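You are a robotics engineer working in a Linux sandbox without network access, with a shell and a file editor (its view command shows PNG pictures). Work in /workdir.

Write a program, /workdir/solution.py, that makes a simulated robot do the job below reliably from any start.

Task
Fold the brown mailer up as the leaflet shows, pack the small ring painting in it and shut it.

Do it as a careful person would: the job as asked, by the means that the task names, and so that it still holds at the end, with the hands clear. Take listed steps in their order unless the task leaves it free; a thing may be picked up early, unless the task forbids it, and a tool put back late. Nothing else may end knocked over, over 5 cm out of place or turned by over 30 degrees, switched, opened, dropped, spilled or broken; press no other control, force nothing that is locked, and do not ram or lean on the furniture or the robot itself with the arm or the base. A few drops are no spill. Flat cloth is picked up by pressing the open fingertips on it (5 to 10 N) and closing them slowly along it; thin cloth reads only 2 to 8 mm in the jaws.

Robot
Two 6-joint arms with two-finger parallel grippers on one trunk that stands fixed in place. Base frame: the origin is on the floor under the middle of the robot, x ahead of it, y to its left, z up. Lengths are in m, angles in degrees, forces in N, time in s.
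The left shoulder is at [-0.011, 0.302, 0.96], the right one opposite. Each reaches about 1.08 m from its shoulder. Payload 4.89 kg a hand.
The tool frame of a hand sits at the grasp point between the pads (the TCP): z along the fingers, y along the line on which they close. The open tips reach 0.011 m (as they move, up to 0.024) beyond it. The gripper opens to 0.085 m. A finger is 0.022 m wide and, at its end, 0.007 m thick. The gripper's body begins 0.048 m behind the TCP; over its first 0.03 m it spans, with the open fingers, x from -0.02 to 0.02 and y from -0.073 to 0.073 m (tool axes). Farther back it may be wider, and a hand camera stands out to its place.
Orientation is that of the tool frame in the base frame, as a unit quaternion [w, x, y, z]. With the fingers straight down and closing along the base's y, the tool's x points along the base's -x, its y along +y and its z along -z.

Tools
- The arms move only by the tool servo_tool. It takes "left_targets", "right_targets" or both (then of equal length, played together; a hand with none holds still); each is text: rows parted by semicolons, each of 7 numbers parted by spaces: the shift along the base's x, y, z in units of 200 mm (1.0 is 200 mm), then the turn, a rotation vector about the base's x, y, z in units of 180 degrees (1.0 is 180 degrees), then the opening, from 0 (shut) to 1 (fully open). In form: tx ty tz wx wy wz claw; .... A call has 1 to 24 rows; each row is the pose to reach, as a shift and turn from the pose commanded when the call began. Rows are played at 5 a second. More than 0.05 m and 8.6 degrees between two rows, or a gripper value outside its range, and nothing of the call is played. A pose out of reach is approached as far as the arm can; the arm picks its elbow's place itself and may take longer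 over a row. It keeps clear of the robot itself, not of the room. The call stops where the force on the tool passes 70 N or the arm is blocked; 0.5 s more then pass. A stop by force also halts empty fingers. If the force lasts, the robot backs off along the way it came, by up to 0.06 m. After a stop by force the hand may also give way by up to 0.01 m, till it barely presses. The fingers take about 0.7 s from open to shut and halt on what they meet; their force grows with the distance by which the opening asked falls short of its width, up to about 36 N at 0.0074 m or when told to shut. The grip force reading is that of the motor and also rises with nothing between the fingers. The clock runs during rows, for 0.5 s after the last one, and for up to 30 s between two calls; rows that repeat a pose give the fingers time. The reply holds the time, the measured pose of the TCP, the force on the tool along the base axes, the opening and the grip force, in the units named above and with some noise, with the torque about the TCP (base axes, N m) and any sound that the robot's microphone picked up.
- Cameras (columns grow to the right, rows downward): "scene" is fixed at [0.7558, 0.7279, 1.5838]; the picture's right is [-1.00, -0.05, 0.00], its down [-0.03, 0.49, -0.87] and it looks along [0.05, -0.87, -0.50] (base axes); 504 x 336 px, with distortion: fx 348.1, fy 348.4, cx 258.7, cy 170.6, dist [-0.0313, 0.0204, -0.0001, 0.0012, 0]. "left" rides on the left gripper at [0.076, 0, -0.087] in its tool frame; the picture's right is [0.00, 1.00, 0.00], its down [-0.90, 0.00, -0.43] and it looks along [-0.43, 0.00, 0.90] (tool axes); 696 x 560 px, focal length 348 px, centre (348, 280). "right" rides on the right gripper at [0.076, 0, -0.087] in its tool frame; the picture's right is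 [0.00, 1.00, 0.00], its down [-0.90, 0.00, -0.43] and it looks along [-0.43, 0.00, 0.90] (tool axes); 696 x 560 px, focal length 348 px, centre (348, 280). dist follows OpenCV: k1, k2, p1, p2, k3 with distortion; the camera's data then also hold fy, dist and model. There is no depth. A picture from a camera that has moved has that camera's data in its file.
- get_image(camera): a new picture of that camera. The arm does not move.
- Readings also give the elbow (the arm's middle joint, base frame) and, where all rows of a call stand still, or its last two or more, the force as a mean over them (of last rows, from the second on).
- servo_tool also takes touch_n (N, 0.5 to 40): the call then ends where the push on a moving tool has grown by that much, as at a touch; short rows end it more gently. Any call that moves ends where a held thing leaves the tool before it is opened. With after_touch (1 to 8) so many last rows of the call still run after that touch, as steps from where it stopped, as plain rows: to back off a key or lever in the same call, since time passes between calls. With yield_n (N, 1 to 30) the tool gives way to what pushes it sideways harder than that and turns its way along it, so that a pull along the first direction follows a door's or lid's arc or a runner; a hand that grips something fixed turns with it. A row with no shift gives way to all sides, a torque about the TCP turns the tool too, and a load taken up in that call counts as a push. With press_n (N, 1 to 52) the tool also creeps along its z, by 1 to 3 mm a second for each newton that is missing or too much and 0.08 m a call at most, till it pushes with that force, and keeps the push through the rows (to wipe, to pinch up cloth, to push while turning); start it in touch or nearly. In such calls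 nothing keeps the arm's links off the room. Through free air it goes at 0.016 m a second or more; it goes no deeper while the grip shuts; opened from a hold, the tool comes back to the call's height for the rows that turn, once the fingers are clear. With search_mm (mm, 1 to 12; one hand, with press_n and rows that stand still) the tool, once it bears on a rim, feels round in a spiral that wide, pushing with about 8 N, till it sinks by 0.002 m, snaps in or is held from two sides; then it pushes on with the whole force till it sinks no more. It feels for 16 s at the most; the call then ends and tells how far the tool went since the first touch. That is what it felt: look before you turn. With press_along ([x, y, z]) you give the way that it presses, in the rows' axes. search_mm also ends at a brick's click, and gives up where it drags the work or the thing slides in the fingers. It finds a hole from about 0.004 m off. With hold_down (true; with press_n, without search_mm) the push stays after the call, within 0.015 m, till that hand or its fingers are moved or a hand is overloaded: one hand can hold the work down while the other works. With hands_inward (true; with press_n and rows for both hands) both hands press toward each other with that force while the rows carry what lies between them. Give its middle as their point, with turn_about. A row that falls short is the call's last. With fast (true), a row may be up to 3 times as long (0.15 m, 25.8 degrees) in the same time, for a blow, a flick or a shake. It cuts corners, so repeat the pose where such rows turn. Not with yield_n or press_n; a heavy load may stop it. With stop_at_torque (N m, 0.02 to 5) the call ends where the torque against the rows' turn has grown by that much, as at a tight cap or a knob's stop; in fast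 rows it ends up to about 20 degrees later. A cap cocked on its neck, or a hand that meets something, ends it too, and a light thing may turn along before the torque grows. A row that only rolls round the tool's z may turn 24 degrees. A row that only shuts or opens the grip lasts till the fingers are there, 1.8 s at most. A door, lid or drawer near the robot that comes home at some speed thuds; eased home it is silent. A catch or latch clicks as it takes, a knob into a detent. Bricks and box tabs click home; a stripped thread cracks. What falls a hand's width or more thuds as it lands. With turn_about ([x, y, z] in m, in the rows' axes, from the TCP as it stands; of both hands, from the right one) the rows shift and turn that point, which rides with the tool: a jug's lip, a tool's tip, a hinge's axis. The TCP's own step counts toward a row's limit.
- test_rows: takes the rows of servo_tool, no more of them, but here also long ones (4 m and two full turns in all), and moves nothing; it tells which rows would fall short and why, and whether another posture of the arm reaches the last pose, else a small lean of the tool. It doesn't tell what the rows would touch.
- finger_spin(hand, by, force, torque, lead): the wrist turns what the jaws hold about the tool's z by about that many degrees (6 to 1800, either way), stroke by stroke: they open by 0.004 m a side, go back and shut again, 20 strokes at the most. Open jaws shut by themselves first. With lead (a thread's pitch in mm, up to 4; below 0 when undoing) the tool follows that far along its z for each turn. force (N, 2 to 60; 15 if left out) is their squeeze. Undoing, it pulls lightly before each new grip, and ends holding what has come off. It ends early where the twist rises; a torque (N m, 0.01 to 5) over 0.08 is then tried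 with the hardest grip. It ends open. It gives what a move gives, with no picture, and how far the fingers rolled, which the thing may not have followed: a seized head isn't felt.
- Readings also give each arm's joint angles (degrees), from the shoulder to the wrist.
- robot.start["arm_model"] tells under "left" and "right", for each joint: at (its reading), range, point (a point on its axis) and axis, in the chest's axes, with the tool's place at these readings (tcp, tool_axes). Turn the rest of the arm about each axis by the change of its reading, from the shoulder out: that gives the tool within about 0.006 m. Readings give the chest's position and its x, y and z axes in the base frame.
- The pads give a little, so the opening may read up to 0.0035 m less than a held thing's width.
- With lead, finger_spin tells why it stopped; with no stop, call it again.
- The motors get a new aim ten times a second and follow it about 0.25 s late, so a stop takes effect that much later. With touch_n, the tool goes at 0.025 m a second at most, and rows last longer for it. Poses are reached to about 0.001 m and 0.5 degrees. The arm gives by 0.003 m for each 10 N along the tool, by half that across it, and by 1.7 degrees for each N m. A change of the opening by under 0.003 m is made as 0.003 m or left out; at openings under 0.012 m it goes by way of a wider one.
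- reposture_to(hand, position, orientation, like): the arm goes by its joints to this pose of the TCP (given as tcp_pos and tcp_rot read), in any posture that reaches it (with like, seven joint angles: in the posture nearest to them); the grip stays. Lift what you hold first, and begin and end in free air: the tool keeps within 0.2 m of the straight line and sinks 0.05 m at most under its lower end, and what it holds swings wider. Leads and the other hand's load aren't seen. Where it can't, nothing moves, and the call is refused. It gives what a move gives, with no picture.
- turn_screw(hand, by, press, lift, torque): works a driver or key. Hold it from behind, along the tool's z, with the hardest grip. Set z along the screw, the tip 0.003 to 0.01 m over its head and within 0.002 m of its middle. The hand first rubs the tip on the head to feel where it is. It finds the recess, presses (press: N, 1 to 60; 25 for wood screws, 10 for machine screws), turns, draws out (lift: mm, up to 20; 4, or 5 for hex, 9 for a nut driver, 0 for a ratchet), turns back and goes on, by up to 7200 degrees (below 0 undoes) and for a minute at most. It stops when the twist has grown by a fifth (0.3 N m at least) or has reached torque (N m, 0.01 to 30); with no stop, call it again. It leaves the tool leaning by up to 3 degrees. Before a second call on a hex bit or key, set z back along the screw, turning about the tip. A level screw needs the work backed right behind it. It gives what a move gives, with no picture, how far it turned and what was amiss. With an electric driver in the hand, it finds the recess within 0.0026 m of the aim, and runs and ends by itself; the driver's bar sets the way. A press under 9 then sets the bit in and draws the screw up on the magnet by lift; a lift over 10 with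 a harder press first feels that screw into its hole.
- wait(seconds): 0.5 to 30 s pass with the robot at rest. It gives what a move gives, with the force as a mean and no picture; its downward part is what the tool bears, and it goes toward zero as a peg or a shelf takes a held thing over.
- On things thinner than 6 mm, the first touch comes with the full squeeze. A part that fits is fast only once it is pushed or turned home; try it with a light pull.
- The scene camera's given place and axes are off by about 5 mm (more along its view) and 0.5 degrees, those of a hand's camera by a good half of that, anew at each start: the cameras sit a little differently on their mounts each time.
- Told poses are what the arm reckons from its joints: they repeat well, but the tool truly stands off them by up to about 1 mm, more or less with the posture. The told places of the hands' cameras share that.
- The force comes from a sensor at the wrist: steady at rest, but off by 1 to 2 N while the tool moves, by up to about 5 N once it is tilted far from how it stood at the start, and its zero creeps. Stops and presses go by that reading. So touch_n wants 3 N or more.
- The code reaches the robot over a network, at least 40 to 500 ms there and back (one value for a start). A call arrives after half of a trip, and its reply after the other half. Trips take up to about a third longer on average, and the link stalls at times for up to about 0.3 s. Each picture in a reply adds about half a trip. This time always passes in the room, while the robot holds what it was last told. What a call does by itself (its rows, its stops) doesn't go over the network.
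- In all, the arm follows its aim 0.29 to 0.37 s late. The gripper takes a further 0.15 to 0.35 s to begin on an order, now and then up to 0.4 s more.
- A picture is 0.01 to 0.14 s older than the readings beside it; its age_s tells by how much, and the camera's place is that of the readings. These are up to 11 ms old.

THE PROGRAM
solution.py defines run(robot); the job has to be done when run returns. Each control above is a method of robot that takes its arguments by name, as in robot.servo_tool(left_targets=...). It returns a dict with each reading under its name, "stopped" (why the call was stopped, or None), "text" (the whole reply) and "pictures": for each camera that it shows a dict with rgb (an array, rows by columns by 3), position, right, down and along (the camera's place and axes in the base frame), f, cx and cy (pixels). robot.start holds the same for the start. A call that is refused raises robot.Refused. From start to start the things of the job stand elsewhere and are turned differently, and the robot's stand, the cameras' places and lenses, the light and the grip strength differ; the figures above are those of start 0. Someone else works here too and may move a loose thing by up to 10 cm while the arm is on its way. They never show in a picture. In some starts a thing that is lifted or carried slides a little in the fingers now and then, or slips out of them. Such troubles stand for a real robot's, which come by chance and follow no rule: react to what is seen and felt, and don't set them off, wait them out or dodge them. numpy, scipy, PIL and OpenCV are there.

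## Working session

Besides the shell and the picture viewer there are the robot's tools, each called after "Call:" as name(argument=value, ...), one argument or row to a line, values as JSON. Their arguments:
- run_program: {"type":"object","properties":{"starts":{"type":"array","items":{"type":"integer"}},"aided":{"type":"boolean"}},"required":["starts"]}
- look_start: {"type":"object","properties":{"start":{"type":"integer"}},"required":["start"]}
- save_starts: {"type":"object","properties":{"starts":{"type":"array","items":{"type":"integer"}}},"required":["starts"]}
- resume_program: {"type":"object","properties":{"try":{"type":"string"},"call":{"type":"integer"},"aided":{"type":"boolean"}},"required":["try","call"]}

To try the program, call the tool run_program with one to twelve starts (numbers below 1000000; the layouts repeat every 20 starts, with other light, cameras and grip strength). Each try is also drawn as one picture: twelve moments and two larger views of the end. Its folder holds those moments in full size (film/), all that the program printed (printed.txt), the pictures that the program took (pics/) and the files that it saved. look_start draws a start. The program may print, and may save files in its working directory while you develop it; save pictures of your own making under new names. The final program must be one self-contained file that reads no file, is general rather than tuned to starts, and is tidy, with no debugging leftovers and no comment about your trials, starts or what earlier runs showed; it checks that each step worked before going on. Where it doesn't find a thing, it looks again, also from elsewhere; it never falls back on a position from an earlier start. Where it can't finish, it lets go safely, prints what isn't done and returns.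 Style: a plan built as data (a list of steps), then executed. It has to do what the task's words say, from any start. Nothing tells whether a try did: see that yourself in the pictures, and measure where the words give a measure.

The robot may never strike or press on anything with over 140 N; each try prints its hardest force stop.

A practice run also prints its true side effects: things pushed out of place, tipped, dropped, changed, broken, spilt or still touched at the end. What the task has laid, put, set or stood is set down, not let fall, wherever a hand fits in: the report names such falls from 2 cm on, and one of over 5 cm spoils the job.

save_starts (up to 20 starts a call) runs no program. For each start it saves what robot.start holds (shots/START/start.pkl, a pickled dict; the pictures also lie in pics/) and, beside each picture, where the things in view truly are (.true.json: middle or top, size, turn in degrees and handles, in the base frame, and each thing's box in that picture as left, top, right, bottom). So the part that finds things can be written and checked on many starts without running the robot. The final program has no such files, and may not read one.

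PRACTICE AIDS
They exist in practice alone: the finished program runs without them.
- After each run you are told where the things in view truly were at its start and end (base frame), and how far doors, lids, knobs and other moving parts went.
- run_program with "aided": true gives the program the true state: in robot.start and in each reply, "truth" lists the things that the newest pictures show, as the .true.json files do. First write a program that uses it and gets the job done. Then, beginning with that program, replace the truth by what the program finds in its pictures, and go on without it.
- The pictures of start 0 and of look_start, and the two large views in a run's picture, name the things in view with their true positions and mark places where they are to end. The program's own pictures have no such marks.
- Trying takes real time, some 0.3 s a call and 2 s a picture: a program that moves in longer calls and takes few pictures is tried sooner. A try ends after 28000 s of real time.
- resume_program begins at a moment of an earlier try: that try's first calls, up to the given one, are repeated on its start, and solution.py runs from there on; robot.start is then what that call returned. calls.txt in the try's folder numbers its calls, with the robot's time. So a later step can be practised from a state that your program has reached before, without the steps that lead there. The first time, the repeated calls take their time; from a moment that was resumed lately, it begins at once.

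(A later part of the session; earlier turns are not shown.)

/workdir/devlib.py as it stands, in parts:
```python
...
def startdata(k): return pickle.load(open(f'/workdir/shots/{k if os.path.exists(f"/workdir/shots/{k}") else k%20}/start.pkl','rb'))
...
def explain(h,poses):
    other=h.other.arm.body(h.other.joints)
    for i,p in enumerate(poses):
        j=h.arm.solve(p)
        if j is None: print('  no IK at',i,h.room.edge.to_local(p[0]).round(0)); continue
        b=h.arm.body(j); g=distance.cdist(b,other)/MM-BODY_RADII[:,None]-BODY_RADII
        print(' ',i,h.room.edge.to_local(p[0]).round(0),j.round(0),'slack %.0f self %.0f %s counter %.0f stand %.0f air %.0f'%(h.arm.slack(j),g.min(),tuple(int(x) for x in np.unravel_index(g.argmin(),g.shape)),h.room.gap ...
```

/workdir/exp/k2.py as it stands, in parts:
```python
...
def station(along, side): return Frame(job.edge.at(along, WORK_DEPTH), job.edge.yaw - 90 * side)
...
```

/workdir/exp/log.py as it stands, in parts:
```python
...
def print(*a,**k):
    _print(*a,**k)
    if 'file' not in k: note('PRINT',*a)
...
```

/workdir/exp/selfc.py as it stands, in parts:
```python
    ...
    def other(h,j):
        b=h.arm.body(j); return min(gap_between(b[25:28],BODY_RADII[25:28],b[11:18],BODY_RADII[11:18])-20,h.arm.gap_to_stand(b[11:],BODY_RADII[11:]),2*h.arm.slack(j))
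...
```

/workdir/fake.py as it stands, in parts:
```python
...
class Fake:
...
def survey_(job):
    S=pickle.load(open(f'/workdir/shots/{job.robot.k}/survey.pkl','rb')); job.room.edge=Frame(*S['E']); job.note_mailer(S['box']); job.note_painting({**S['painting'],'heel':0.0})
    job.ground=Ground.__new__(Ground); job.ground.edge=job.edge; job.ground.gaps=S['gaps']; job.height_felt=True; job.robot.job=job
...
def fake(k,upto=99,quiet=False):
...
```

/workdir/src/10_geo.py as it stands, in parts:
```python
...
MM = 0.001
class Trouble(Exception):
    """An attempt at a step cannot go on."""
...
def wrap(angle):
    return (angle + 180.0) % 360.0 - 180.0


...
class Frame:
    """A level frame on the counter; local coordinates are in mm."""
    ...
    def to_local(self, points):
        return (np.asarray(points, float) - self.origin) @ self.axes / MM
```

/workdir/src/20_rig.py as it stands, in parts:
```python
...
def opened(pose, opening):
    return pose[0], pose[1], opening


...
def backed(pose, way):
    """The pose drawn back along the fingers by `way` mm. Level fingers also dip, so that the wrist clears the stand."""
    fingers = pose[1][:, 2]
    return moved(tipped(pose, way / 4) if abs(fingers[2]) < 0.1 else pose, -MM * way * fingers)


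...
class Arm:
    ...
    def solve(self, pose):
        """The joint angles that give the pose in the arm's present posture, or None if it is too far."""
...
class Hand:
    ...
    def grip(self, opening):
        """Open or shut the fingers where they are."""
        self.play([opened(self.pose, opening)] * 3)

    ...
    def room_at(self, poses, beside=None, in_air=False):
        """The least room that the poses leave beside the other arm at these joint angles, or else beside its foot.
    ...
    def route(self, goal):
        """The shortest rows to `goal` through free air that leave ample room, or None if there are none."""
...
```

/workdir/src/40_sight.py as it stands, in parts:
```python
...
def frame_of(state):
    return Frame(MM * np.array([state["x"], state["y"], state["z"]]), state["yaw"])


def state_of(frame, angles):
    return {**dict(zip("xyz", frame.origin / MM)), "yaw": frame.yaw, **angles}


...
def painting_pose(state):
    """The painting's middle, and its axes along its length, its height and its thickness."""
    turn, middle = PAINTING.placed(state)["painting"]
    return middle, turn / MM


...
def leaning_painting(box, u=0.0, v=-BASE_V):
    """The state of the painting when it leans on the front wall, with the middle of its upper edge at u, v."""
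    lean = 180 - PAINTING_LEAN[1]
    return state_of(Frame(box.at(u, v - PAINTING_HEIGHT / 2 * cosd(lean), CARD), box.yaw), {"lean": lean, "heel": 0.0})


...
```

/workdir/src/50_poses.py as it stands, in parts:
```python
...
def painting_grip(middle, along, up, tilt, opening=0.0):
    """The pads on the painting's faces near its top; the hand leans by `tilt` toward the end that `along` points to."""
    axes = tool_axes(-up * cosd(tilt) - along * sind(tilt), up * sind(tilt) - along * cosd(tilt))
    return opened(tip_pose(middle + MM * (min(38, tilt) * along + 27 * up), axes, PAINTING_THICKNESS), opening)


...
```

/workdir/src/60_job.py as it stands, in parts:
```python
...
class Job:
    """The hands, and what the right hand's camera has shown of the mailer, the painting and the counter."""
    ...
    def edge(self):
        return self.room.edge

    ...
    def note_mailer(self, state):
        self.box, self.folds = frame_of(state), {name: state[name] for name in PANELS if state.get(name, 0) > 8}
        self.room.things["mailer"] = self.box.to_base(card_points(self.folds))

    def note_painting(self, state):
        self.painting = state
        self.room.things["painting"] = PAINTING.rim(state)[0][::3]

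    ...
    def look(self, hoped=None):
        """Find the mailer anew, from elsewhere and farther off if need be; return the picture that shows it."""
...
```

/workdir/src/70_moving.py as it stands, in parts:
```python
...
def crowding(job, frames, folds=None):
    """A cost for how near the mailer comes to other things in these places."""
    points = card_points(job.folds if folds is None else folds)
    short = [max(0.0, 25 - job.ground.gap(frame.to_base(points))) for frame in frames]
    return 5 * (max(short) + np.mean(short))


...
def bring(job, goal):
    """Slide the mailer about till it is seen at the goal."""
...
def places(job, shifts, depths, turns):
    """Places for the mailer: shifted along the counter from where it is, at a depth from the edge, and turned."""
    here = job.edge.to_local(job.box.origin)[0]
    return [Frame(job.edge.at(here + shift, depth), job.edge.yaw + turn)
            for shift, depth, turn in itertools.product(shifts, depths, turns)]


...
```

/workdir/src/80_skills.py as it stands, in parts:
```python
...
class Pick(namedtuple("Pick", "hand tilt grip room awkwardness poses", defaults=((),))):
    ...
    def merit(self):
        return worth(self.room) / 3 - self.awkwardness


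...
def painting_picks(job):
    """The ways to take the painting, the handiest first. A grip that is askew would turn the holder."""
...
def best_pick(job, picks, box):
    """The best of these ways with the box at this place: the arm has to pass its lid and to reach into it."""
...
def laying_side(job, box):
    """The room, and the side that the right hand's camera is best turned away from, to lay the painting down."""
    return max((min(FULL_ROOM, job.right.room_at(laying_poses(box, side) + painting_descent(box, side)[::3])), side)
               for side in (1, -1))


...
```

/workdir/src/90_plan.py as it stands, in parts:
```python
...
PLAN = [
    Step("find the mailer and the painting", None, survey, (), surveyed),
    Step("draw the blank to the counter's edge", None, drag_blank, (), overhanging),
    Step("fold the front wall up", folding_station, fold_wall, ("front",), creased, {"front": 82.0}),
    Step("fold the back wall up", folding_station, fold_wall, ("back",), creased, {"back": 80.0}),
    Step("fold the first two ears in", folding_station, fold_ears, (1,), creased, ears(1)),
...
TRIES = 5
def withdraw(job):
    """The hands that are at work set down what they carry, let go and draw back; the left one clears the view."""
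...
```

```bash
cd /workdir && grep -n "def painting_grip" -A 75 src/50_poses.py; cat fa.sh; cat frag.py; ls *.py | tr '\n' ' '; cat exp/log.py; cat mk.sh
```

```text
104:def painting_grip(middle, along, up, tilt, opening=0.0):
105-    """The pads on the painting's faces near its top; the hand leans by `tilt` toward the end that `along` points to."""
106-    axes = tool_axes(-up * cosd(tilt) - along * sind(tilt), up * sind(tilt) - along * cosd(tilt))
107-    return opened(tip_pose(middle + MM * (min(38, tilt) * along + 27 * up), axes, PAINTING_THICKNESS), opening)
108-
109-
110-def leaning_grip(box, side, v, angle, lift, tilt, opening=0.0):
111-    """That grip when the painting's lower edge is `lift` mm over the floor at `v` and it leans to the front."""
112-    up, face = dipping(-box.v, -angle), dipping(box.v, angle - 90)
113-    middle = box.at(0, v, CARD + lift) + MM * (PAINTING_HEIGHT * up + PAINTING_THICKNESS * face) / 2
114-    return painting_grip(middle, side * box.u, up, tilt, opening)
115-
116-
117-def standing_poses(box, side, tilt):
118-    """The painting comes upright over the box and is let down against the front wall."""
119-    return ([painting_grip(box.at(0, -35, 120), side * box.u, UP, tilt)]
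120-            + [leaning_grip(box, side, *PAINTING_LEAN, lift, tilt) for lift in (25, -4)])
121-
122-
123-def laying_poses(box, side):
124-    """The right hand takes the leaning painting from above and draws its foot to the back wall."""
125-    return [leaning_grip(box, side, v, angle, lift, 0)
126-            for v, angle, lift in ((*PAINTING_LEAN, 0), (-38, 72, 4), (0, 60, 4), (44, 45, 4), (44, 45, -4))]
127-
128-
129-def painting_descent(box, side):
130-    """The painting's upper edge rests on one pad and slides down it while the hand comes upright."""
131-    poses = []
132-    for v, angle, pitch, opening, overlap in ((44, 45, 48, 21, 17), (46, 40, 57, 29, 14), (48, 34, 67, 37, 11),
133-                                              (50, 28, 76, 45, 9), (52, 22, 83, 52, 7), (53, 17, 87, 57, 5),
134-                                              (58, 12, 90, 62, 2)):
135-        edge = box.at(0, v, CARD) + MM * PAINTING_HEIGHT * dipping(-box.v, -angle)
136-        fingers, across = dipping(box.v, pitch), dipping(box.v, pitch - 90)
137-        poses.append(tip_pose(edge + MM * (overlap * fingers + opening / 2 * across),
138-                              tool_axes(fingers, -side * box.u), opening))
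139-    return poses
140-
141-
142-WING_STYLES = {1: (25, 45), -1: (10, 15)}   # side -> the holding hand's lean and the pushing hand's dip
143-
144-
145-def lid_hold(box, side):
146-    """The upright lid held from above, leaning away from the wing on `side`."""
147-    return pinch(box, "lid", UPRIGHT, (-15 * side, 223), -90 + side * WING_STYLES[side][0], -side)
148-
149-
150-def wing_push(box, side, angle, gap=0.0):
151-    pitch = WING_STYLES[side][1]
152-    u, v = sweep((LID_U, BASE_V), 31, angle, pitch, gap)
153-    return tip_pose(box.at(side * u, v, 120), tool_axes(dipping(-side * box.u, pitch), -box.v))
154-
155-
156-def tray_hold(box):
157-    return pinch(box, "front", UPRIGHT, (-42, -93), 60, 1)
158-
159-
160-def flap_pinch(box, lid, flap):
161-    return pinch(box, "flap", {**UPRIGHT, "lid": lid, "flap": flap}, (0, FLAP_HINGE_V + 10), -90, 1)
162-
163-
164-def roof_points(box, lid, flap):
165-    """Where the rear fingertip meets the lid, and the front one the flap, from outside."""
166-    placed = fold({**UPRIGHT, "lid": lid, "flap": flap})
167-    return [box.to_base(placed[name][0] @ [0, FLAP_HINGE_V + way, 0] + placed[name][1])
168-            for name, way in (("lid", -46), ("flap", 28))]
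169-
170-
171-def roof_pose(box, lid, flap):
172-    """The open fingers astride the flap's crease: their opening sets the flap's angle, their place the lid's."""
173-    rear, front = roof_points(box, lid, flap)
174-    return tip_pose((rear + front) / 2, tool_axes(cross(box.u, front - rear), box.u),
175-                    np.linalg.norm(rear - front) / MM)
176-
177-
178-def one_finger(box, point, finger, pitch, opening):
179-    """The rear (-1) or front (+1) fingertip on `point`, the hand dipping toward the front."""
./fakeall.sh | sed 's/; 12:arms [12][0-9] slack [0-9]* counter [0-9]*//; s/; cam.*//; s/7:THING -\?[0-9]*; //; s/; 9:THING \(9\|10\)//; s/8:THING [2-9][0-9]//; s/g[0-9][0-9][0-9]//g; s/room 9//'
import sys, fake as F, numpy as np, itertools
G=F.folding_station.__globals__
def probe(job,name,fn):
    st=job.stations[name]; e=job.edge; res=[]
    for (a,d,y) in ((0,0,0),(5,4,2),(19,7,3.5)):
        rec=[]
        def room_for(tasks):
            rs=[min(15,h.room_at(p,None if o is None else h.other.arm.solve(o)))+(50 if name=='folding' and i in(4,7,9) else 0) for i,(h,p,o) in enumerate(tasks)]; rec.append((min(rs),int(np.argmin(rs)))); return min(rs)
        G['_rf']=G['ease']; pl=G['places']; G['ease']=room_for
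        G['places']=lambda *_:[G['Frame'](st.origin+0.001*(i*a*e.u+j*d*e.v),st.yaw+k*y) for i,j,k in (itertools.product((1,-1),repeat=3) if a else [(0,0,0)])]
        job.stations.pop(name); fn(job); job.stations[name]=st; G['ease']=G['_rf']; G['places']=pl
        res.append('%.0f(t%d)'%min(rec))
    return name[0]+' '+' '.join(res)
import io,contextlib
for k in map(int,sys.argv[1:]):
    with contextlib.redirect_stdout(io.StringIO()): job=F.fake(k)
    print(k,probe(job,'folding',G['folding_station']),'|',probe(job,'closing',G['closing_station']),flush=True)
base0.py carry.py carry2.py coll.py devlib.py e.py e1.py e2.py e_.py ed.py edge0.py endsheet.py fake.py frag.py g1.py g2.py geo.py gm.py lib.py lint.py mont.py n9.py ov.py pm.py pq.py pq2.py ps.py pv.py q.py q1.py q2.py q3.py q4.py s13a.py s15.py s9.py s9b.py s9c.py s9d.py s9e.py s9f.py s9g.py s9h.py s9v.py solution.py t.py t1.py vc.py vl.py vl2.py vm.py vn.py vp.py vp2.py vp3.py vp4.py vp5.py vpq.py vq.py vs.py vt.py zoom.py 
# ---- development: logging
ONLY[:]=[]
NAMES={'front':'front wall','back':'back wall','lid':'lid','flap':'tuck flap'}
for _s,_n in ((1,'right'),(-1,'left')):
    for _a,_b in (('front ear','front ear'),('back ear','back ear'),('outer','outer wall'),('top','wall top'),('inner','inner wall'),('wing','lid wing')): NAMES[_a,_s]=_n+' '+_b
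def truefolds(r):
    T=things(r); return {k:T['brown mailer '+n]['now'] for k,n in NAMES.items() if 'brown mailer '+n in T}
DEV=dict(step='',n=0,truth=None,calls=0)
def note(*a):
    with open('log.txt','a') as f: print(*a,file=f)
def keep_state(job):
    return dict(box=job.box,folds=dict(job.folds),painting=job.painting,locked=dict(job.locked),edge=job.room.edge,things=dict(job.room.things),ground=job.ground,stations=dict(job.stations),felt=job.height_felt)
def plain(x):
    if isinstance(x,Frame): return ('Frame',x.origin,x.yaw)
    if isinstance(x,Ground): return ('Ground',x.edge.origin,x.edge.yaw,x.gaps)
    if isinstance(x,dict): return {k:plain(v) for k,v in x.items()}
    return x
def unplain(x):
    if isinstance(x,tuple) and x and isinstance(x[0],str) and x[0]=='Frame': return Frame(*x[1:])
    if isinstance(x,tuple) and x and isinstance(x[0],str) and x[0]=='Ground':
        g=Ground.__new__(Ground); g.edge=Frame(*x[1:3]); g.gaps=x[3]; return g
    if isinstance(x,dict): return {k:unplain(v) for k,v in x.items()}
    return x
def _picture(job):
    import sys
    hand=job.right
    r=job.robot.get_image(camera=hand.name); pic=r['pictures'][hand.name]; DEV['truth']=r; DEV['calls']+=1
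    f=sys._getframe(1); tag=f.f_code.co_name; tag=f.f_back.f_code.co_name if tag=='view_of' else tag
    st=keep_state(job); st.pop('ground'); st.pop('things')
    e=dict(pic=dict(pic),truth=r.get('truth'),hand=hand.name,tag=tag,step=DEV['step'],mount=hand.mount.copy(),brown=job.right.brown,state=plain(st),t=max(h.reply['t'] for h in (job.left,job.right)),
           L={k:v for k,v in job.left.reply.items() if k.startswith('left_')},R={k:v for k,v in job.right.reply.items() if k.startswith('right_')})
    pickle.dump(e,open('p%03d.pkl'%DEV['n'],'wb')); 
    T=things(r) if r.get('truth') else {}
    note(' pic %d %s'%(DEV['n'],tag),angles(r) if T and tag=='look' and DEV.get('angles') else ''); DEV['n']+=1
    return View(pic,hand)
Job.picture=_picture
class Spy:
    def __init__(s,robot): s.robot=robot; s.start=robot.start; s.Refused=robot.Refused; s.get_image=robot.get_image; s.wait=robot.wait; s.test_rows=robot.test_rows; s.job=None
    def servo_tool(s,**kw):
        import sys
        r=s.robot.servo_tool(**kw); DEV['calls']+=1; n='left' if 'left_targets' in kw else 'right'; f=sys._getframe(1); names=[]
        while f and len(names)<5: names.append(f.f_code.co_name+(':%d'%f.f_lineno if len(names)>=1 else '')); f=f.f_back
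        names=[x for x in names if not x.startswith(('play','_carry','carry_out','run'))]
        h=getattr(s.job,n); old=h.reply; h.reply=r; b=s.job.box; F=h.force; t=h.tip; w=h.width; h.reply=old
        extra={k:v for k,v in r.items() if ('reach' in k or not k.startswith(('left','right','chest'))) and k not in('text','t','truth','pictures','stopped') and not k.startswith(('hardest','stops so'))}
        note('  %d t%.0f %s'%(DEV['calls'],r['t'],n[0]),'/'.join(x.split(':')[0] for x in names[:3][::-1]),b.to_local(t).round(1) if b else '','w%.1f'%w,(F@b.axes).round(1) if b else '',' '.join((k[:50]+':'+str(v)[:90*('reach' in k or 'heard' in k)]) for k,v in extra.items()),(r['stopped'] or '')[:70]*(not extra))
        if any(p in x for p in DEV.get('peek',()) for x in names):
            T={}
            for c in DEV.get('cams',('right',)): T.update(things(s.robot.get_image(camera=c))); DEV['calls']+=1
            q={'truth':list(T.values())}; note('      ',angles(q).split('([')[0],'box %s %.1f tilt %s'%(b.to_local(truebox(q).origin)[:2].round(1),wrap(truebox(q).yaw-b.yaw),T['brown mailer'].get('tilt')) if 'brown mailer' in T else '',
                 (b.to_local(T['small ring painting']['centre']).round(0),T['small ring painting']['tilt']) if 'small ring painting' in T and 'painting' in DEV['step'][1] else '')
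        return r
_carry_out=carry_out
def carry_out(job,step):
    i=PLAN.index(step); DEV['step']=(i,step.name); note('STEP',i,step.name,'calls',DEV['calls'])
    pickle.dump(dict(state=plain(keep_state(job)),calls=DEV['calls'],n=DEV['n'],hands={h.name:dict(pose=h.pose,home=h.home,mount=h.mount,brown=h.brown) for h in (job.left,job.right)},
                     model={k:job.robot.start[k] for k in ('arm_model','chest position')}),open('step%02d.pkl'%i,'wb'))
    if i>=DEV.get('stop',99): return True
    return _carry_out(job,step)
_print=print
def print(*a,**k):
    _print(*a,**k)
    if 'file' not in k: note('PRINT',*a)
_Job_init=Job.__init__
def _init(job,robot):
    spy=Spy(robot); spy.job=job
    if 'resume' in DEV:
        S=pickle.load(open('/workdir/runs/%s/step%02d.pkl'%DEV['resume'],'rb')); r=robot.wait(seconds=0.5); spy.start={**r,**S['model']}
    _Job_init(job,spy)
    if 'resume' in DEV:
        s=unplain(S['state']); job.box,job.folds,job.painting,job.locked,job.room.edge,job.room.things,job.ground,job.stations,job.height_felt=[s[k] for k in ('box','folds','painting','locked','edge','things','ground','stations','felt')]
        for h in (job.left,job.right): h.__dict__.update({k:v for k,v in S['hands'][h.name].items() if k!='pose' or not DEV.get('later')}); h.home_joints=h.arm.solve(h.home)
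        if DEV.get('later'): q=unplain(pickle.load(open('/workdir/runs/%s/p%03d.pkl'%(DEV['resume'][0],DEV['later']),'rb'))['state']); job.stations=q['stations']; job.note_mailer(state_of(q['box'],q['folds'])); job.room.things.pop('painting')
        DEV['calls']=S['calls']+1; DEV['n']=S['n']
        global carry_out
        inner=carry_out; carry_out=lambda job,step: True if PLAN.index(step)<DEV['resume'][1] else inner(job,step)
Job.__init__=_init

def short(k): return k if isinstance(k,str) else {'front ear':'fe','back ear':'be'}.get(k[0],k[0])+'+-'[k[1]<0]
def _T():
    r=DEV['truth']; return things(r) if r and r.get('truth') else {}
_find_mailer=find_mailer
def find_mailer(view,evidence,last,hoped,locked,turns):
    st,share=_find_mailer(view,evidence,last,hoped,locked,turns); txt=''; tf={}
    if 'brown mailer' in _T():
        b=truebox(DEV['truth']); tf=truefolds(DEV['truth']); txt='err %s y%.1f'%(b.to_local(frame_of(st).origin).round(1),wrap(st['yaw']-b.yaw))
    note('  SEE %.0f%%'%(100*share),txt,'moved %s y%.0f'%(frame_of(last).to_local(frame_of(st).origin)[:2].round(0),wrap(st['yaw']-last['yaw'])),
         ' '.join('%s %.0f%s'%(short(k),a,'/%.0f'%tf[k] if k in tf else '') for k,a in st.items() if k in PANELS and k not in locked))
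    return st,share
_agreement=agreement
def agreement(*a):
    x=_agreement(*a); note('  AGREE %.0f%%'%(100*x)); return x
def _perr(st):
    p=_T().get('small ring painting')
    return None if st is None else 'lean %.0f heel %.0f'%(st['lean'],st['heel'])+(' err %s y%.1f tilt %s'%(Frame(p['centre'],p['yaw']).to_local(painting_pose(st)[0]).round(1),wrap(2*(st['yaw']-p['yaw']))/2,p['tilt']) if p else '')
_find_painting,_find_packed=find_painting,find_packed
def find_painting(*a):
    st,share=_find_painting(*a); note('  PAINT %.0f%%'%(100*share),_perr(st)); return st,share
def find_packed(*a):
    st=_find_packed(*a); note('  PACKED',_perr(st)); return st
#!/bin/bash
# mk.sh [exp.py] : sources + development helpers (+ experiment)
cd /workdir; cat src/[1-9]*.py devlib.py "$@" > solution.py; python3 -m py_compile solution.py
```

Call:
save_starts(
  starts=[713],
)

```text
shots/713: start.pkl, pics/000_scene.true.json, pics/000_right.true.json, pics/000_left.true.json
```

```bash
cd /workdir && cat fake.py; cat fakeall.sh; cat py; ls runs/142_start713/pics | tail -n 24; sed -n 205,228p runs/142_start713/calls.txt | tr '\n' ';'
```

```text
from lib import *
import sys
class Fake:
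    "kinematics only"
    class Refused(Exception): pass
    def __init__(s,k):
        s.start=startdata(k); s.t=0; s.state=dict(s.start); s.calls=0; s.pics=0; s.least={}
        s.arms={n:Arm(s.start['arm_model'][n],np.array(s.start['chest position'])) for n in ('left','right')}
        s.j={n:np.array(s.start[n+'_joint angles'])[s.arms[n].used] for n in s.arms}; s.bad=[]; s.job=None; s.gap=999; s.slack=999; s.cg=999
    def servo_tool(s,**kw):
        r={k:v for k,v in s.state.items() if k.startswith(('left_','right_','chest'))}; r['stopped']=None; s.calls+=1
        for n,a in s.arms.items():
            if n+'_targets' not in kw: continue
            p0,R0,_,_=a.forward(s.j[n]); rows=[[float(x) for x in t.split()] for t in kw[n+'_targets'].split(';')]
            assert len(rows)<=24
            if kw.get('touch_n',9)<9: rows[-1]=[x*0.5 for x in rows[-1][:6]]+rows[-1][6:]; r['stopped']='touch'
            o='left' if n=='right' else 'right'; ob=s.arms[o].body(s.j[o])
            for x in rows:
                j=a.solve((p0+0.2*np.array(x[:3]),from_rotvec(np.pi*np.array(x[3:6]))@R0))
                if j is None or np.abs(j-s.j[n]).max()>60 or a.slack(j)<-3: r[n+' hand out of reach']='row 1 fake %s'%(None if j is None else j.round()); break
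                s.j[n]=j; b=a.body(j); s.sg=min(s.sg,a.gap_to_stand(b[11:],BODY_RADII[11:])); s.ride(n,a,j,b,x[6]); s.og=min(s.og,gap_between(b[26:],BODY_RADII[26:],b[11:18],BODY_RADII[11:18])); s.og2=min(s.og2,gap_between(b[26:29],BODY_RADII[26:29],b[11:18],BODY_RADII[11:18])); s.slack=min(s.slack,a.slack(j)); s.gap=min(s.gap,(distance.cdist(b,ob)/MM-BODY_RADII[:,None]-BODY_RADII).min()); s.cg=min(s.cg,s.job.room.gap_to_counter(b[3:],BODY_RADII[3:])); s.tg=min(s.tg,s.job.room.gap_to_things(b[3:-7],BODY_RADII[3:-7]))
            s.t+=0.2*len(rows)+0.9
            p,R,_,_=a.forward(s.j[n]); q=Rotation.from_matrix(R).as_quat(); w=rows[-1][6]*0.085
            r[n+'_tcp_pos']=p; r[n+'_tcp_rot']=q[[3,0,1,2]]; r[n+'_gripper_width']=max(w,s.thick); r[n+'_joint angles']=np.insert(s.j[n],2,0); r[n+'_ft_force']=[0,0,17]
        r['heard']='click'; r['t']=s.t; s.state=r; return r
    thick=0.003; held=None; rg=999
    def ride(s,n,a,j,b,w):
        import sys
        f=sys._getframe(2); names=[]
        while f: names.append(f.f_code.co_name); f=f.f_back
        if 'stroke' not in names or w>0.01 or 'travel' in names or 'go_home' in names: s.held=None; return
        p,R,_,_=a.forward(j)
        if s.held is None: s.held=(s.job.room.things['mailer']-p)@R
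        s.rg=min(s.rg,(distance.cdist(b[3:-7],p+s.held@R.T).min(axis=1)/MM-BODY_RADII[3:-7]).min())
G=globals()
def survey_(job):
    S=pickle.load(open(f'/workdir/shots/{job.robot.k}/survey.pkl','rb')); job.room.edge=Frame(*S['E']); job.note_mailer(S['box']); job.note_painting({**S['painting'],'heel':0.0})
    job.ground=Ground.__new__(Ground); job.ground.edge=job.edge; job.ground.gaps=S['gaps']; job.height_felt=True; job.robot.job=job
def pic_(job,*a): job.robot.pics+=1
Job.look_for_painting=lambda job: [job.view_of(painting_pose(job.painting)[0],a,380) for a in (-90,0)]
Job.picture=pic_
def rec_(job,view,hoped):
    f={**job.folds,**hoped}
    if ('front ear',1) in f and not any(k[0]=='inner' for k in f): f.update(front=72,back=64)
    job.note_mailer(state_of(job.box,f)); return True
Job.recognise=rec_
Job.confirm=pic_
_th=take_hold
def take_hold_(job,hand,pose,o,s,thing='mailer'):
    job.robot.thick=0.003 if thing=='mailer' else 0.017; job.robot.who=hand.name[0]; _th(job,hand,pose,o,s,thing)
_st=stroke
def stroke_(job,goal,p):
    a=job.box; job.robot.track=[]; _st(job,goal,p); b=job.box; f=lambda x:'(%d,%d,%d)'%(*job.edge.to_local(x.origin)[:2],wrap(x.yaw-job.edge.yaw))
    job.robot.notes.append(job.robot.who+f(b)+'g%d'%job.ground.gap(job.room.things['mailer']))
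import lib
_pp=best_pick
def pp_(job,*a):
    x=_pp(job,*a); job.robot.pick='%s%d/%d room %.0f'%(x[0].name[0],x[1],x[2][2],x.room); return x
lib.best_pick=pp_
_tr=Hand.travel
def travel_(h,goal,*a,**k):
    try: _tr(h,goal,*a,**k)
    except Trouble:
        if os.environ.get('WHY'): explain(h,[h.pose,goal]); explain(h.other,[h.other.pose])
        raise
Hand.travel=travel_
lib.take_hold=take_hold_; lib.stroke=stroke_
def fake(k,upto=99,quiet=False):
    r=Fake(k); r.k=k; r.notes=[]; job=Job(r); survey_(job); t=time.time(); out=[]
    for i,step in enumerate(PLAN[1:upto],1):
        r.gap=r.slack=r.cg=r.tg=r.sg=r.og=r.og2=999; r.thick=0.003
        try:
            if step.station: bring(job,step.station(job))
            r.tg=999
            step.action(job,*step.arguments); job.look(step.folds)
        except Trouble as e:
            out.append('FAIL %d %s: %s'%(i,step.name,e)); break
        if r.gap<25 or r.slack<3 or r.cg<4: out.append('%d:arms %.0f slack %.0f counter %.0f'%(i,r.gap,r.slack,r.cg))
        if r.tg<(10 if i!=8 else 99): out.append('%d:THING %.0f'%(i,r.tg))
        if r.og<10 or r.og2<36: out.append('%d:OWN %.0f/%.0f'%(i,r.og,r.og2))
        if r.sg<16: out.append('%d:STAND %.0f'%(i,r.sg))
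        if r.rg<17: out.append('%d:RIDE %.0f'%(i,r.rg))
        r.rg=999
        if step.action is stand_painting: r.notes.append('P%s'%r.pick)
        if step.action is lay_painting: job.note_painting(state_of(job.box,dict(lean=0,heel=0)))
        if step.action is shut_lid: job.view_of(job.box.at(0, 0, WALL), job.box.yaw - job.edge.yaw + 135, 380, (42, 54)); out.append('cam %s'%job.box.to_local(job.right.pose[0]+job.right.pose[1]@CAMERA_PLACE).round())
    print(k,'t=%.0f calls %d pics %d cpu %.0f'%(r.t,r.calls,r.pics,time.time()-t),' '.join(r.notes),'|','; '.join(out),flush=True)
    return job
if __name__=='__main__':
    for k in map(int,sys.argv[1:]): fake(k)
#!/bin/bash
cd /workdir; ./py fake.py 0 1 2 3 4 5 6 7 8 9 > /tmp/f1.txt 2>&1 & 
cd /workdir; ./py fake.py 10 11 12 13 14 15 16 17 18 19 > /tmp/f2.txt 2>&1; wait; cat /tmp/f1.txt /tmp/f2.txt | sed 's/calls [0-9]* pics [0-9]* //'
#!/bin/bash
cd /workdir; PYTHONPATH=/workdir:$PYTHONPATH exec python3 "$@"
204_right.json
204_right.png
229_right.json
229_right.png
231_right.json
231_right.png
239_right.json
239_right.png
241_right.json
241_right.png
243_right.json
243_right.png
246_right.json
246_right.png
263_right.json
263_right.png
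269_right.json
269_right.png
277_right.json
277_right.png
284_right.json
284_right.png
291_right.json
291_right.png
205 492.4 s get_image;206 496.2 s servo_tool;207 498.4 s servo_tool;208 501.7 s servo_tool;209 503.2 s servo_tool;210 504.3 s servo_tool;211 509.6 s servo_tool;212 514.8 s servo_tool;213 516.3 s servo_tool;214 518.5 s servo_tool;215 520.3 s servo_tool;216 521.6 s servo_tool;217 526.9 s servo_tool;218 528.3 s servo_tool;219 531.2 s servo_tool;220 531.5 s get_image;221 533.8 s servo_tool;222 536.5 s servo_tool;223 538.0 s servo_tool;224 539.2 s servo_tool;225 541.9 s servo_tool;226 542.1 s get_image;227 544.5 s servo_tool;228 546.6 s servo_tool;
```

```bash
cd /workdir && cat lib.py | head -60; cat > s713.py <<'E'
import fake as F, numpy as np, itertools, io, contextlib
from lib import *
import lib
with contextlib.redirect_stdout(io.StringIO()): job=F.fake(13,upto=9)
print('station',job.box.origin,job.box.yaw, 'edge',job.edge.yaw, job.edge.to_local(job.box.origin))
print('chest',startdata(13)['chest position'],startdata(713)['chest position'])
h=job.right
for box in (job.box,Frame(np.array([0.885,-0.21,job.box.origin[2]]),-165)):
    job.note_mailer(state_of(box,job.folds)); job.note_painting(leaning_painting(box))
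    print('laying',laying_side(job,box))
    for side in (1,-1):
        middle,axes=painting_pose(job.painting); g=opened(painting_grip(middle,side*box.u,axes[:,1],0),40)
        print(side,[round(h.room_at([backed(g,w)]),1) for w in (0,30,49,60,70,90)],[round(h.room_at([backed(g,w)],job.left.joints,in_air=True),1) for w in (0,30,49,60,70,90)],[h.route(backed(g,w)) is not None for w in (49,60,70)], h.arm.solve(backed(g,70)))
print(h.joints)
E
./py s713.py
```

```text
import glob
for _f in sorted(glob.glob('/workdir/src/[1-9]*.py'))+['/workdir/devlib.py']: exec(compile(open(_f).read(),_f,'exec'))
class Still:
    def __init__(s,k): s.start=startdata(k)
def hands(k):
    r=Still(k); room=Room(); L=Hand(r,'left',room); R=Hand(r,'right',room); L.other=R; R.other=L; return r,room,L,R
def overlay(view,rgb,shape,state,evidence=None):
    im=np.clip(rgb[...,::-1]*min(2.2,200/np.percentile(rgb,95)),0,255).astype(np.uint8).copy(); im[~view.seen]//=2; im[~view.seen,0]+=60
    if state:
        ch,px,n=shape.silhouette(view,state); off=find_edges(view,evidence,px,n,3) if evidence is not None else np.zeros(len(px))
        for p,o in zip(px,off): cv2.circle(im,(int(round(p[0])),int(round(p[1]))),1,(0,255,0) if abs(o)<1.5 else (0,0,255),-1)
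    return im
def sheet(path,ims,cols,sc=1):
    ims=[cv2.resize(a,None,fx=sc,fy=sc,interpolation=cv2.INTER_AREA) for a in ims]
    while len(ims)%cols: ims.append(ims[0]*0)
    cv2.imwrite(path,np.vstack([np.hstack(ims[i:i+cols]) for i in range(0,len(ims),cols)]))
def logged(run,k):
    "the views that a try logged, with hands that stand as they stood"
    r,room,L,R=hands(k); out=[]
    for e in pickle.load(open(f'/workdir/runs/{run}_start{k}/log.pkl','rb')):
        L.reply,R.reply=e['L'],e['R']; v=View(e['pic'],R if e.get('hand','right')=='right' else L); v.rgb=e['pic']['rgb']; v.truth={'truth':e['truth']}; v.tag=e.get('tag',''); v.entry=e; out.append(v)
    return out,L,R
station [ 0.822  -0.2748  0.911 ] 194.99776909070965 edge -135.00223090929035 [-47.4992 200.       0.    ]
chest [0.0001, -0.0, 0.9602] [-0.0002, -0.0, 0.96]
laying (15.0, -1)
1 [np.float64(-0.9), np.float64(-1.6), np.float64(-2.1), np.float64(-2.4), np.float64(-2.6), np.float64(-3.1)] [np.float64(-0.9), np.float64(-1.6), np.float64(-2.1), np.float64(-2.4), np.float64(-2.6), np.float64(-3.1)] [False, False, False] [ 12.7149  40.7314  46.1835  87.6612 107.9811 177.604 ]
-1 [np.float64(49.0), np.float64(48.8), np.float64(47.6), np.float64(45.8), np.float64(44.2), np.float64(40.6)] [np.float64(2.5), np.float64(8.0), np.float64(16.5), np.float64(21.8), np.float64(26.6), np.float64(36.4)] [True, True, True] [ 12.7092  40.727   46.1878  87.6629 107.9811  -2.4019]
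laying (15.0, -1)
1 [np.float64(-4.6), np.float64(-4.8), -inf, -inf, -inf, -inf] [np.float64(-4.6), np.float64(-4.8), -inf, -inf, -inf, -inf] [False, False, False] None
-1 [np.float64(21.5), np.float64(11.1), -inf, -inf, -inf, -inf] [np.float64(2.5), np.float64(8.0), -inf, -inf, -inf, -inf] [False, False, False] None
[10.1157 32.3894 31.2005 70.5228 99.8147 54.5278]
```

```bash
cd /workdir && grep -n "class Ground" -A 42 src/40_sight.py; cat > mc.py <<'E'
import fake as F, numpy as np, sys, time, lib
from lib import *
rng=None; LEVEL=1
_rec=F.rec_
def jitter(job,mm,deg):
    b=job.box; d=MM*rng.uniform(-mm,mm,2)
    job.note_mailer(state_of(Frame(b.origin+[*d,0],b.yaw+rng.uniform(-deg,deg)),job.folds))
_st=lib.stroke
def stroke_(job,goal,p):
    _st(job,goal,p); jitter(job,5,2)
lib.stroke=stroke_
def mc(k,seed):
    global rng
    rng=np.random.default_rng([k,seed]); r=F.Fake(k); r.k=k; r.notes=[]; job=Job(r); F.survey_(job); t=time.time(); out=[]
    p=dict(job.painting); p['x']+=rng.normal(0,3); p['y']+=rng.normal(0,3); p['yaw']+=rng.normal(0,2.5); job.note_painting(p)
    job.ground.gaps=job.ground.gaps+rng.uniform(-12,8); jitter(job,8,2)
    for i,step in enumerate(PLAN[1:],1):
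        for attempt in range(TRIES):
            r.gap=r.slack=r.cg=r.tg=r.sg=r.og=r.og2=r.rg=999; r.thick=0.003
            try:
                withdraw(job)
                if attempt: job.look()
                if step.station: bring(job,step.station(job))
                step.action(job,*step.arguments); jitter(job,4,1.5); job.look(step.folds); break
            except (Trouble,ValueError) as e:
                out.append('retry %d: %s'%(i,str(e)[:44]))
        else:
            out.append('FAIL %d'%i); break
        if step.action is stand_painting:
            job.note_painting(leaning_painting(job.box)); out.append('P%s @(%d,%d,%d)'%(r.pick,*job.edge.to_local(job.box.origin)[:2],wrap(job.box.yaw-job.edge.yaw)))
        if step.action is lay_painting: job.note_painting(state_of(job.box,dict(lean=0,heel=0)))
    print(k,seed,'t=%.0f cpu %.0f'%(r.t,time.time()-t),'; '.join(dict.fromkeys(out)),flush=True)
    return job
if __name__=='__main__':
    for seed in eval(sys.argv[1]):
        for k in eval(sys.argv[2]): mc(k,seed)
E
export OMP_NUM_THREADS=1 OPENBLAS_NUM_THREADS=1; (timeout 500 ./py mc.py "range(0,6)" "[13]" > /tmp/m1.txt 2>&1 & timeout 500 ./py mc.py "range(6,12)" "[13]" > /tmp/m2.txt 2>&1; wait); cat /tmp/m1.txt /tmp/m2.txt
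```

```text
416:class Ground:
417-    """A map of the counter's top that tells where other things lie."""
418-
419-    CELL = 10.0     # mm
420-    CORNER = np.array([-700.0, 0.0])
421-
422-    def __init__(self, edge, views, blank):
423-        """A shadow or a tall thing hides a cell in some views only, so the views vote."""
424-        self.edge = edge
425-        cells = np.moveaxis(np.indices((190, 55)), 0, -1) * self.CELL + self.CORNER
426-        places = edge.to_base(at_height(cells.reshape(-1, 2), 0.0))
427-        votes = np.zeros(len(places))
428-        for view in views:
429-            free = 1 - cv2.dilate(MAILER.mask(view, blank), np.ones((15, 15), np.uint8))
430-            votes += sample(cv2.blur(counter_evidence(view), (7, 7)) * free, view.project(places))
431-        taken = (votes.reshape(cells.shape[:2]) < -0.1) & (cells[..., 1] > 15)
432-        self.gaps = self.CELL * (ndimage.distance_transform_edt(~ndimage.binary_opening(taken, np.ones((3, 3)))) - 0.5)
433-
434-    def gap(self, points):
435-        """The least distance (mm) from these points, seen from above, to anything else on the counter."""
436-        cells = (self.edge.to_local(points)[:, :2] - self.CORNER) / self.CELL
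437-        return ndimage.map_coordinates(self.gaps, cells.T, order=1, mode="nearest").min()
13 0 t=433 cpu 10 retry 8: the painting cannot be brought to the box wh; FAIL 8
Traceback (most recent call last):
  File "/workdir/mc.py", line 36, in <module>
    for k in eval(sys.argv[2]): mc(k,seed)
                                ~~^^^^^^^^
  File "/workdir/mc.py", line 24, in mc
    step.action(job,*step.arguments); jitter(job,4,1.5); job.look(step.folds); break
    ~~~~~~~~~~~^^^^^^^^^^^^^^^^^^^^^
  File "/workdir/src/80_skills.py", line 219, in stand_painting
    rim = (job.room.things.pop("painting") - grip[0]) @ grip[1] / MM
           ~~~~~~~~~~~~~~~~~~~^^^^^^^^^^^^
KeyError: 'painting'
13 6 t=408 cpu 9 retry 8: the painting cannot be brought to the box wh; FAIL 8
Traceback (most recent call last):
  File "/workdir/mc.py", line 36, in <module>
    for k in eval(sys.argv[2]): mc(k,seed)
                                ~~^^^^^^^^
  File "/workdir/mc.py", line 24, in mc
    step.action(job,*step.arguments); jitter(job,4,1.5); job.look(step.folds); break
    ~~~~~~~~~~~^^^^^^^^^^^^^^^^^^^^^
  File "/workdir/src/80_skills.py", line 219, in stand_painting
    rim = (job.room.things.pop("painting") - grip[0]) @ grip[1] / MM
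           ~~~~~~~~~~~~~~~~~~~^^^^^^^^^^^^
KeyError: 'painting'
```

```bash
cd /workdir && sed -i 's/^Job.look_for_painting=lambda job: \[job.view_of(painting_pose(job.painting)\[0\],a,380) for a in (-90,0)\]/Job.look_for_painting=lambda job: [job.view_of(painting_pose(job.painting)[0],a,380) for a in (-90,0)]+[job.note_painting(job.painting)]/' fake.py; export OMP_NUM_THREADS=1 OPENBLAS_NUM_THREADS=1; (timeout 560 ./py mc.py "range(0,3)" "range(0,10)" > /tmp/m1.txt 2>&1 & timeout 560 ./py mc.py "range(0,3)" "range(10,20)" > /tmp/m2.txt 2>&1; wait); cat /tmp/m1.txt /tmp/m2.txt | sort -n
```

```text
0 0 t=586 cpu 20 Pr70/62 room 9 @(-20,141,0)
0 1 t=587 cpu 23 Pr70/56 room 8 @(-13,144,0)
0 2 t=585 cpu 18 Pr60/62 room 9 @(37,101,-2)
1 0 t=600 cpu 26 Pr30/50 room 9 @(141,195,0)
1 1 t=601 cpu 28 Pr30/50 room 9 @(150,206,0)
1 2 t=593 cpu 25 Pr30/50 room 9 @(152,198,-2)
2 0 t=594 cpu 23 Pr30/50 room 9 @(75,200,0)
2 1 t=596 cpu 24 Pr30/50 room 9 @(77,204,-1)
2 2 t=597 cpu 22 Pr30/50 room 9 @(87,200,-2)
3 0 t=594 cpu 24 Pr40/56 room 9 @(99,203,1)
3 1 t=594 cpu 24 Pr40/50 room 9 @(124,198,-2)
4 0 t=616 cpu 29 Pr40/50 room 9 @(101,196,-30)
4 1 t=614 cpu 23 Pr40/50 room 9 @(67,205,-30)
5 0 t=610 cpu 26 Pr40/50 room 9 @(152,198,-31)
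5 1 t=596 cpu 22 Pr30/50 room 9 @(122,194,0)
6 0 t=603 cpu 24 Pr40/50 room 9 @(44,196,0)
6 1 t=601 cpu 24 Pr40/50 room 9 @(61,204,-28)
7 0 t=595 cpu 31 Pr40/50 room 9 @(106,196,0)
7 1 t=608 cpu 29 Pr40/50 room 9 @(108,200,-1)
8 0 t=580 cpu 22 Pl70/50 room 9 @(-86,200,-30)
8 1 t=592 cpu 19 Pr40/62 room 9 @(29,198,-1)
9 0 t=642 cpu 25 Pl40/62 room 9 @(461,200,0)
9 1 t=614 cpu 24 Pr60/56 room 9 @(499,203,-1)
10 0 t=591 cpu 26 Pr40/50 room 9 @(73,199,-29)
10 1 t=591 cpu 28 Pr40/50 room 9 @(75,197,-29)
10 2 t=566 cpu 11 retry 6: the left hand was stopped (out of reach); FAIL 6
11 0 t=598 cpu 26 Pl50/50 room 9 @(-76,164,-31)
11 1 t=610 cpu 24 Pl60/50 room 7 @(-93,198,-27)
11 2 t=600 cpu 23 Pl60/50 room 6 @(-91,198,-29)
12 0 t=610 cpu 27 Pr50/50 room 9 @(194,199,0)
12 1 t=596 cpu 27 Pr40/56 room 9 @(195,204,0)
12 2 t=597 cpu 26 Pr50/50 room 9 @(188,201,-1)
13 0 t=433 cpu 11 retry 8: the painting cannot be brought to the box wh; FAIL 8
13 1 t=542 cpu 21 retry 8: the right arm finds no way to where it is ne; FAIL 8
13 2 t=437 cpu 10 retry 8: the painting cannot be brought to the box wh; FAIL 8
14 0 t=593 cpu 28 Pr40/50 room 9 @(152,200,-1)
14 1 t=592 cpu 25 Pr40/50 room 9 @(148,195,-1)
15 0 t=588 cpu 20 Pr40/56 room 9 @(154,203,-29)
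15 1 t=582 cpu 18 Pr40/56 room 9 @(128,195,-28)
16 0 t=617 cpu 29 Pl70/50 room 8 @(-54,202,-30)
16 1 t=618 cpu 24 Pl60/50 room 9 @(-53,204,-31)
17 0 t=603 cpu 21 Pr40/50 room 9 @(9,205,-2)
17 1 t=583 cpu 22 Pr40/50 room 9 @(6,199,1)
18 0 t=584 cpu 21 Pr40/50 room 9 @(157,200,-30)
18 1 t=584 cpu 19 Pr40/50 room 9 @(166,206,-30)
19 0 t=608 cpu 30 Pr40/50 room 9 @(150,202,-3)
19 1 t=595 cpu 28 Pr40/50 room 9 @(158,196,2)
```

```bash
cd /workdir && grep -n "def explain" -A 22 devlib.py; cat > s13b.py <<'E'
import fake as F, numpy as np, itertools, io, contextlib
from lib import *
import lib
with contextlib.redirect_stdout(io.StringIO()): job=F.fake(13,upto=8)
p0=dict(job.painting); print({k:round(float(v),1) for k,v in p0.items()}, job.edge.to_local(frame_of(p0).origin), job.left.arm.base, job.right.arm.base, 'box',job.edge.to_local(job.box.origin))
for dx,dy,dyaw in ((0,0,0),(3,0,0),(-3,0,0),(0,-3,0),(0,0,3),(0,0,-3),(8,-8,0)):
    job.note_painting({**p0,'x':p0['x']+dx,'y':p0['y']+dy,'yaw':p0['yaw']+dyaw})
    picks=painting_picks(job)
    print((dx,dy,dyaw),len(picks),[ '%s%d/%d r%.0f'%(p.hand.name[0],p.tilt,p.grip[2],p.room) for p in picks[:10]])
    rows=[]
    for box in places(job, range(-180, 221, 40), (100, 140, 170, 200), (0, -30)):
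        if picks:
            b=best_pick(job,picks,box); rows.append((2*b.merit()-crowding(job,[box]),*job.edge.to_local(box.origin)[:2],wrap(box.yaw-job.edge.yaw),b.room,b.tilt,b.grip[2],crowding(job,[box])))
    rows.sort(reverse=True); print(np.array(rows[:5]).round(0))
E
./py s13b.py
```

```text
33:def explain(h,poses):
34-    other=h.other.arm.body(h.other.joints)
35-    for i,p in enumerate(poses):
36-        j=h.arm.solve(p)
37-        if j is None: print('  no IK at',i,h.room.edge.to_local(p[0]).round(0)); continue
38-        b=h.arm.body(j); g=distance.cdist(b,other)/MM-BODY_RADII[:,None]-BODY_RADII
39-        print(' ',i,h.room.edge.to_local(p[0]).round(0),j.round(0),'slack %.0f self %.0f %s counter %.0f stand %.0f air %.0f'%(h.arm.slack(j),g.min(),tuple(int(x) for x in np.unravel_index(g.argmin(),g.shape)),h.room.gap_to_counter(b[3:],BODY_RADII[3:]),h.arm.gap_to_stand(b[11:],BODY_RADII[11:]),h.room_at([p],None,True)))
{'z': 922.5, 'lean': 90.0, 'yaw': 96.8, 'x': 1049.8, 'y': -51.1, 'heel': 0.0} [-366.7483  202.9755   11.5   ] [0.0601 0.42   0.9602] [ 0.0601 -0.42    0.9602] box [-67.4992  70.       0.    ]
(0, 0, 0) 1 ['l70/85 r6']
[[-108.   -7.  170.  -30.    6.   70.   85.    0.]
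 [-108.  -47.  100.  -30.    6.   70.   85.    0.]
 [-108.  -47.  140.  -30.    6.   70.   85.    0.]
 [-108.  -47.  170.  -30.    6.   70.   85.    0.]
 [-109.  -47.  200.  -30.    6.   70.   85.    0.]]
(3, 0, 0) 0 []
[]
(-3, 0, 0) 1 ['l70/85 r9']
[[ -88.  -87.  100.  -30.    9.   70.   85.    0.]
 [ -88.  -87.  140.  -30.    9.   70.   85.    0.]
 [ -88.  -87.  170.  -30.    9.   70.   85.    0.]
 [ -88.  -87.  200.  -30.    9.   70.   85.    0.]
 [ -88. -127.  200.  -30.    9.   70.   85.    0.]]
(0, -3, 0) 1 ['l70/85 r4']
[[-122.   33.  140.  -30.    4.   70.   85.    0.]
 [-122.   33.  170.  -30.    4.   70.   85.    0.]
 [-123.   -7.  100.  -30.    4.   70.   85.    0.]
 [-123.   -7.  140.  -30.    4.   70.   85.    0.]
 [-123.   33.  100.  -30.    4.   70.   85.    0.]]
(0, 0, 3) 3 ['l70/85 r9', 'l60/85 r7', 'l80/85 r4']
[[ -88.  -87.  100.  -30.    9.   70.   85.    0.]
 [ -88.  -87.  140.  -30.    9.   70.   85.    0.]
 [ -88.  -87.  170.  -30.    9.   70.   85.    0.]
 [ -88.  -87.  200.  -30.    9.   70.   85.    0.]
 [ -89. -127.  200.  -30.    9.   70.   85.    0.]]
(0, 0, -3) 0 []
[]
(8, -8, 0) 0 []
[]
```

```bash
cd /workdir && cat > mcw.py <<'E'
import mc, sys, traceback, lib, fake as F
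from lib import *
seen=set()
_init=Trouble.__init__
def init(self,*a):
    _init(self,*a); st=traceback.extract_stack()[:-1]; key=tuple((f.name,f.lineno) for f in st)
    if key in seen: return
    seen.add(key); print('TROUBLE',a,' > '.join('%s:%d'%k for k in key[2:]))
    f=sys._getframe(1); h=f.f_locals.get('self')
    if isinstance(h,Hand):
        print({k:v for k,v in h.reply.items() if 'reach' in k}); explain(h,[h.pose]+(list(f.f_locals['rows'] or []) if 'goal' not in f.f_locals else [f.f_locals['goal']])); explain(h.other,[h.other.pose])
        job=h.robot.job; print('box',job.edge.to_local(job.box.origin),wrap(job.box.yaw-job.edge.yaw),{k:(job.edge.to_local(v.origin).round(),round(wrap(v.yaw-job.edge.yaw))) for k,v in job.stations.items()})
Trouble.__init__=init
mc.mc(int(sys.argv[1]),int(sys.argv[2]))
E
./py mcw.py 10 2 | cut -c1-220 & ./py mcw.py 13 1 > /tmp/w.txt; wait; cut -c1-220 /tmp/w.txt; sed -n 40,103p src/50_poses.py
```

```text
TROUBLE ('the left hand was stopped (out of reach)',) roll_side:109 > lock_side:94 > rise:301 > move:273
{'left hand out of reach': 'row 1 fake None'}
  0 [ 38. -10.  82.] [39. 62. 18. 79. 90. 86.] slack 16 self 64 (27, 27) counter 120 stand 387 air 6
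  no IK at 1 [ 38. -10. 112.]
  0 [ 27. 166.  33.] [-13.  28.  96. 140.  62. 123.] slack 52 self 64 (27, 27) counter 61 stand 445 air -6
box [26.507  75.7869  0.    ] 92.46854961649501 {'folding': (array([22., 70.,  0.]), -90)}
10 2 t=566 cpu 11 retry 6: the left hand was stopped (out of reach); FAIL 6
TROUBLE ('the right arm finds no way to where it is needed',) stand_painting:223 > travel_:62 > travel:385
{}
  0 [-311.  229.  151.] [ -2.  78.   7. 127.  27. 135.] slack 5 self 350 (2, 2) counter 69 stand 400 air 5
  1 [ 13. 108. 155.] [-15.  21. 116. 189.  34. 147.] slack 24 self 355 (2, 2) counter 109 stand 358 air 8
  0 [-234. -493.  276.] [ -9. -14.  95.  82.  90.  -9.] slack 69 self 350 (2, 2) counter 548 stand 509 air 66
box [-49.1548 141.415    0.    ] 1.5906312849026563 {'folding': (array([-72.,  70.,   0.]), -90), 'packing': (array([-51., 140.,   0.]), 0)}
13 1 t=542 cpu 19 retry 8: the right arm finds no way to where it is ne; FAIL 8
    """The shut fingers over the box's floor, leaning away from `side`, where the other hand works."""
    return tip_pose(box.at(-38 * side, -10, height), tool_axes(dipping(side * box.u, 70), -side * box.u))


def sweep(hinge, radius, angle, pitch, gap):
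    """Where the shut fingertips, dipping by `pitch`, push an upright tab that has turned in by `angle`."""
    along, normal = np.array([cosd(angle), -sind(angle)]), np.array([sind(angle), cosd(angle)])
    stand_off = CARD / 2 + gap + PAD_HALF_WIDTH * abs(normal[1]) + TIP_THICKNESS * sind(pitch) * normal[0]
    return hinge + radius * along + stand_off * normal


def ear_push(box, side, end, angle, gap=0.0):
    u, v = sweep((90, BASE_V + 1), 42, angle, 42, gap)
    return tip_pose(box.at(side * u, end * v, 13), tool_axes(dipping(-side * box.u, 42), -box.v))


def ear_draw(box, side):
    """Each finger comes down on one ear of this side; as the fingers close, they pull both walls upright."""
    return [tip_pose(box.at(side * u, 0, height), tool_axes(-UP, side * box.u), opening) for u, height, opening in
            ((98, 100, 85), (98, 66, 85), (97, 55, 85), (96, 51, 76), (95, 49, 66), (94, 47, 58))]


def ear_clamp(box, side):
    """The tips of both ears of this side between the pads; held so, the ears keep both walls as they stand."""
    return tip_pose(box.at(side * 90, 8, 12), tool_axes(dipping(box.v, 58), box.v))


def side_pose(box, side, u, height, pitch, opening=0.0):
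    """At a side wall, with the pad's end of the lower, or outer, finger at `u` and `height`."""
    inward = -side * box.u
    middle = box.at(side * u, -8, height) + MM * opening / 2 * dipping(inward, pitch - 90)
    return tip_pose(middle, tool_axes(dipping(inward, pitch), -box.v), opening)


def side_raise(box, side, lever=100):
    """From under the side panel, `lever` mm from its crease: raise the outer wall, then open the fingers against it.

    The fingers slide toward the crease all the while, so that they do not lift the box. They open
    slowly, or the lower one would ride over the wall's upper edge.
    """
    poses = [side_pose(box, side, u, -20, dip(-16)) for u in (230, BASE_U + lever)]
    for angle in range(0, 91, 9):
        radius, under = np.interp(angle, (0, 90), (lever, 45)), CARD / 2 + TIP_THICKNESS * cosd(angle)
        poses.append(side_pose(box, side, BASE_U + radius * cosd(angle) + under * sind(angle),
                               CARD / 2 + radius * sind(angle) - under * cosd(angle), dip(angle)))
    return poses + [side_pose(box, side, 95, 45 - opening / 10, -6, opening)
                    for opening in range(12, 67, 9) for _ in range(2)]


def side_roll(box, side, pitches):
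    """The lower finger holds the outer wall; as the hand tips, the upper one rolls the inner wall over it."""
    return [side_pose(box, side, 95, 38, pitch, np.interp(pitch, (0, 90), (66, 45))) for pitch in pitches]


def side_squeeze(box, side, shift=0.0):
    """Shut the fingers on the double wall while they sink along it; `shift` mm lower and farther out if it jams.

    The inner tip stays short of the inner wall's edge and slides toward its crease, which keeps the tabs off the floor.
    """
    stages = ((43, 22), (36, 16.5), (30, 13), (24, 11), (19, 11.5), (14, 13), (9, 14), (5, 14))
    return [side_pose(box, side, 96 + shift, height - shift, 90, opening)
            for opening, height in stages for _ in range(2)]
```

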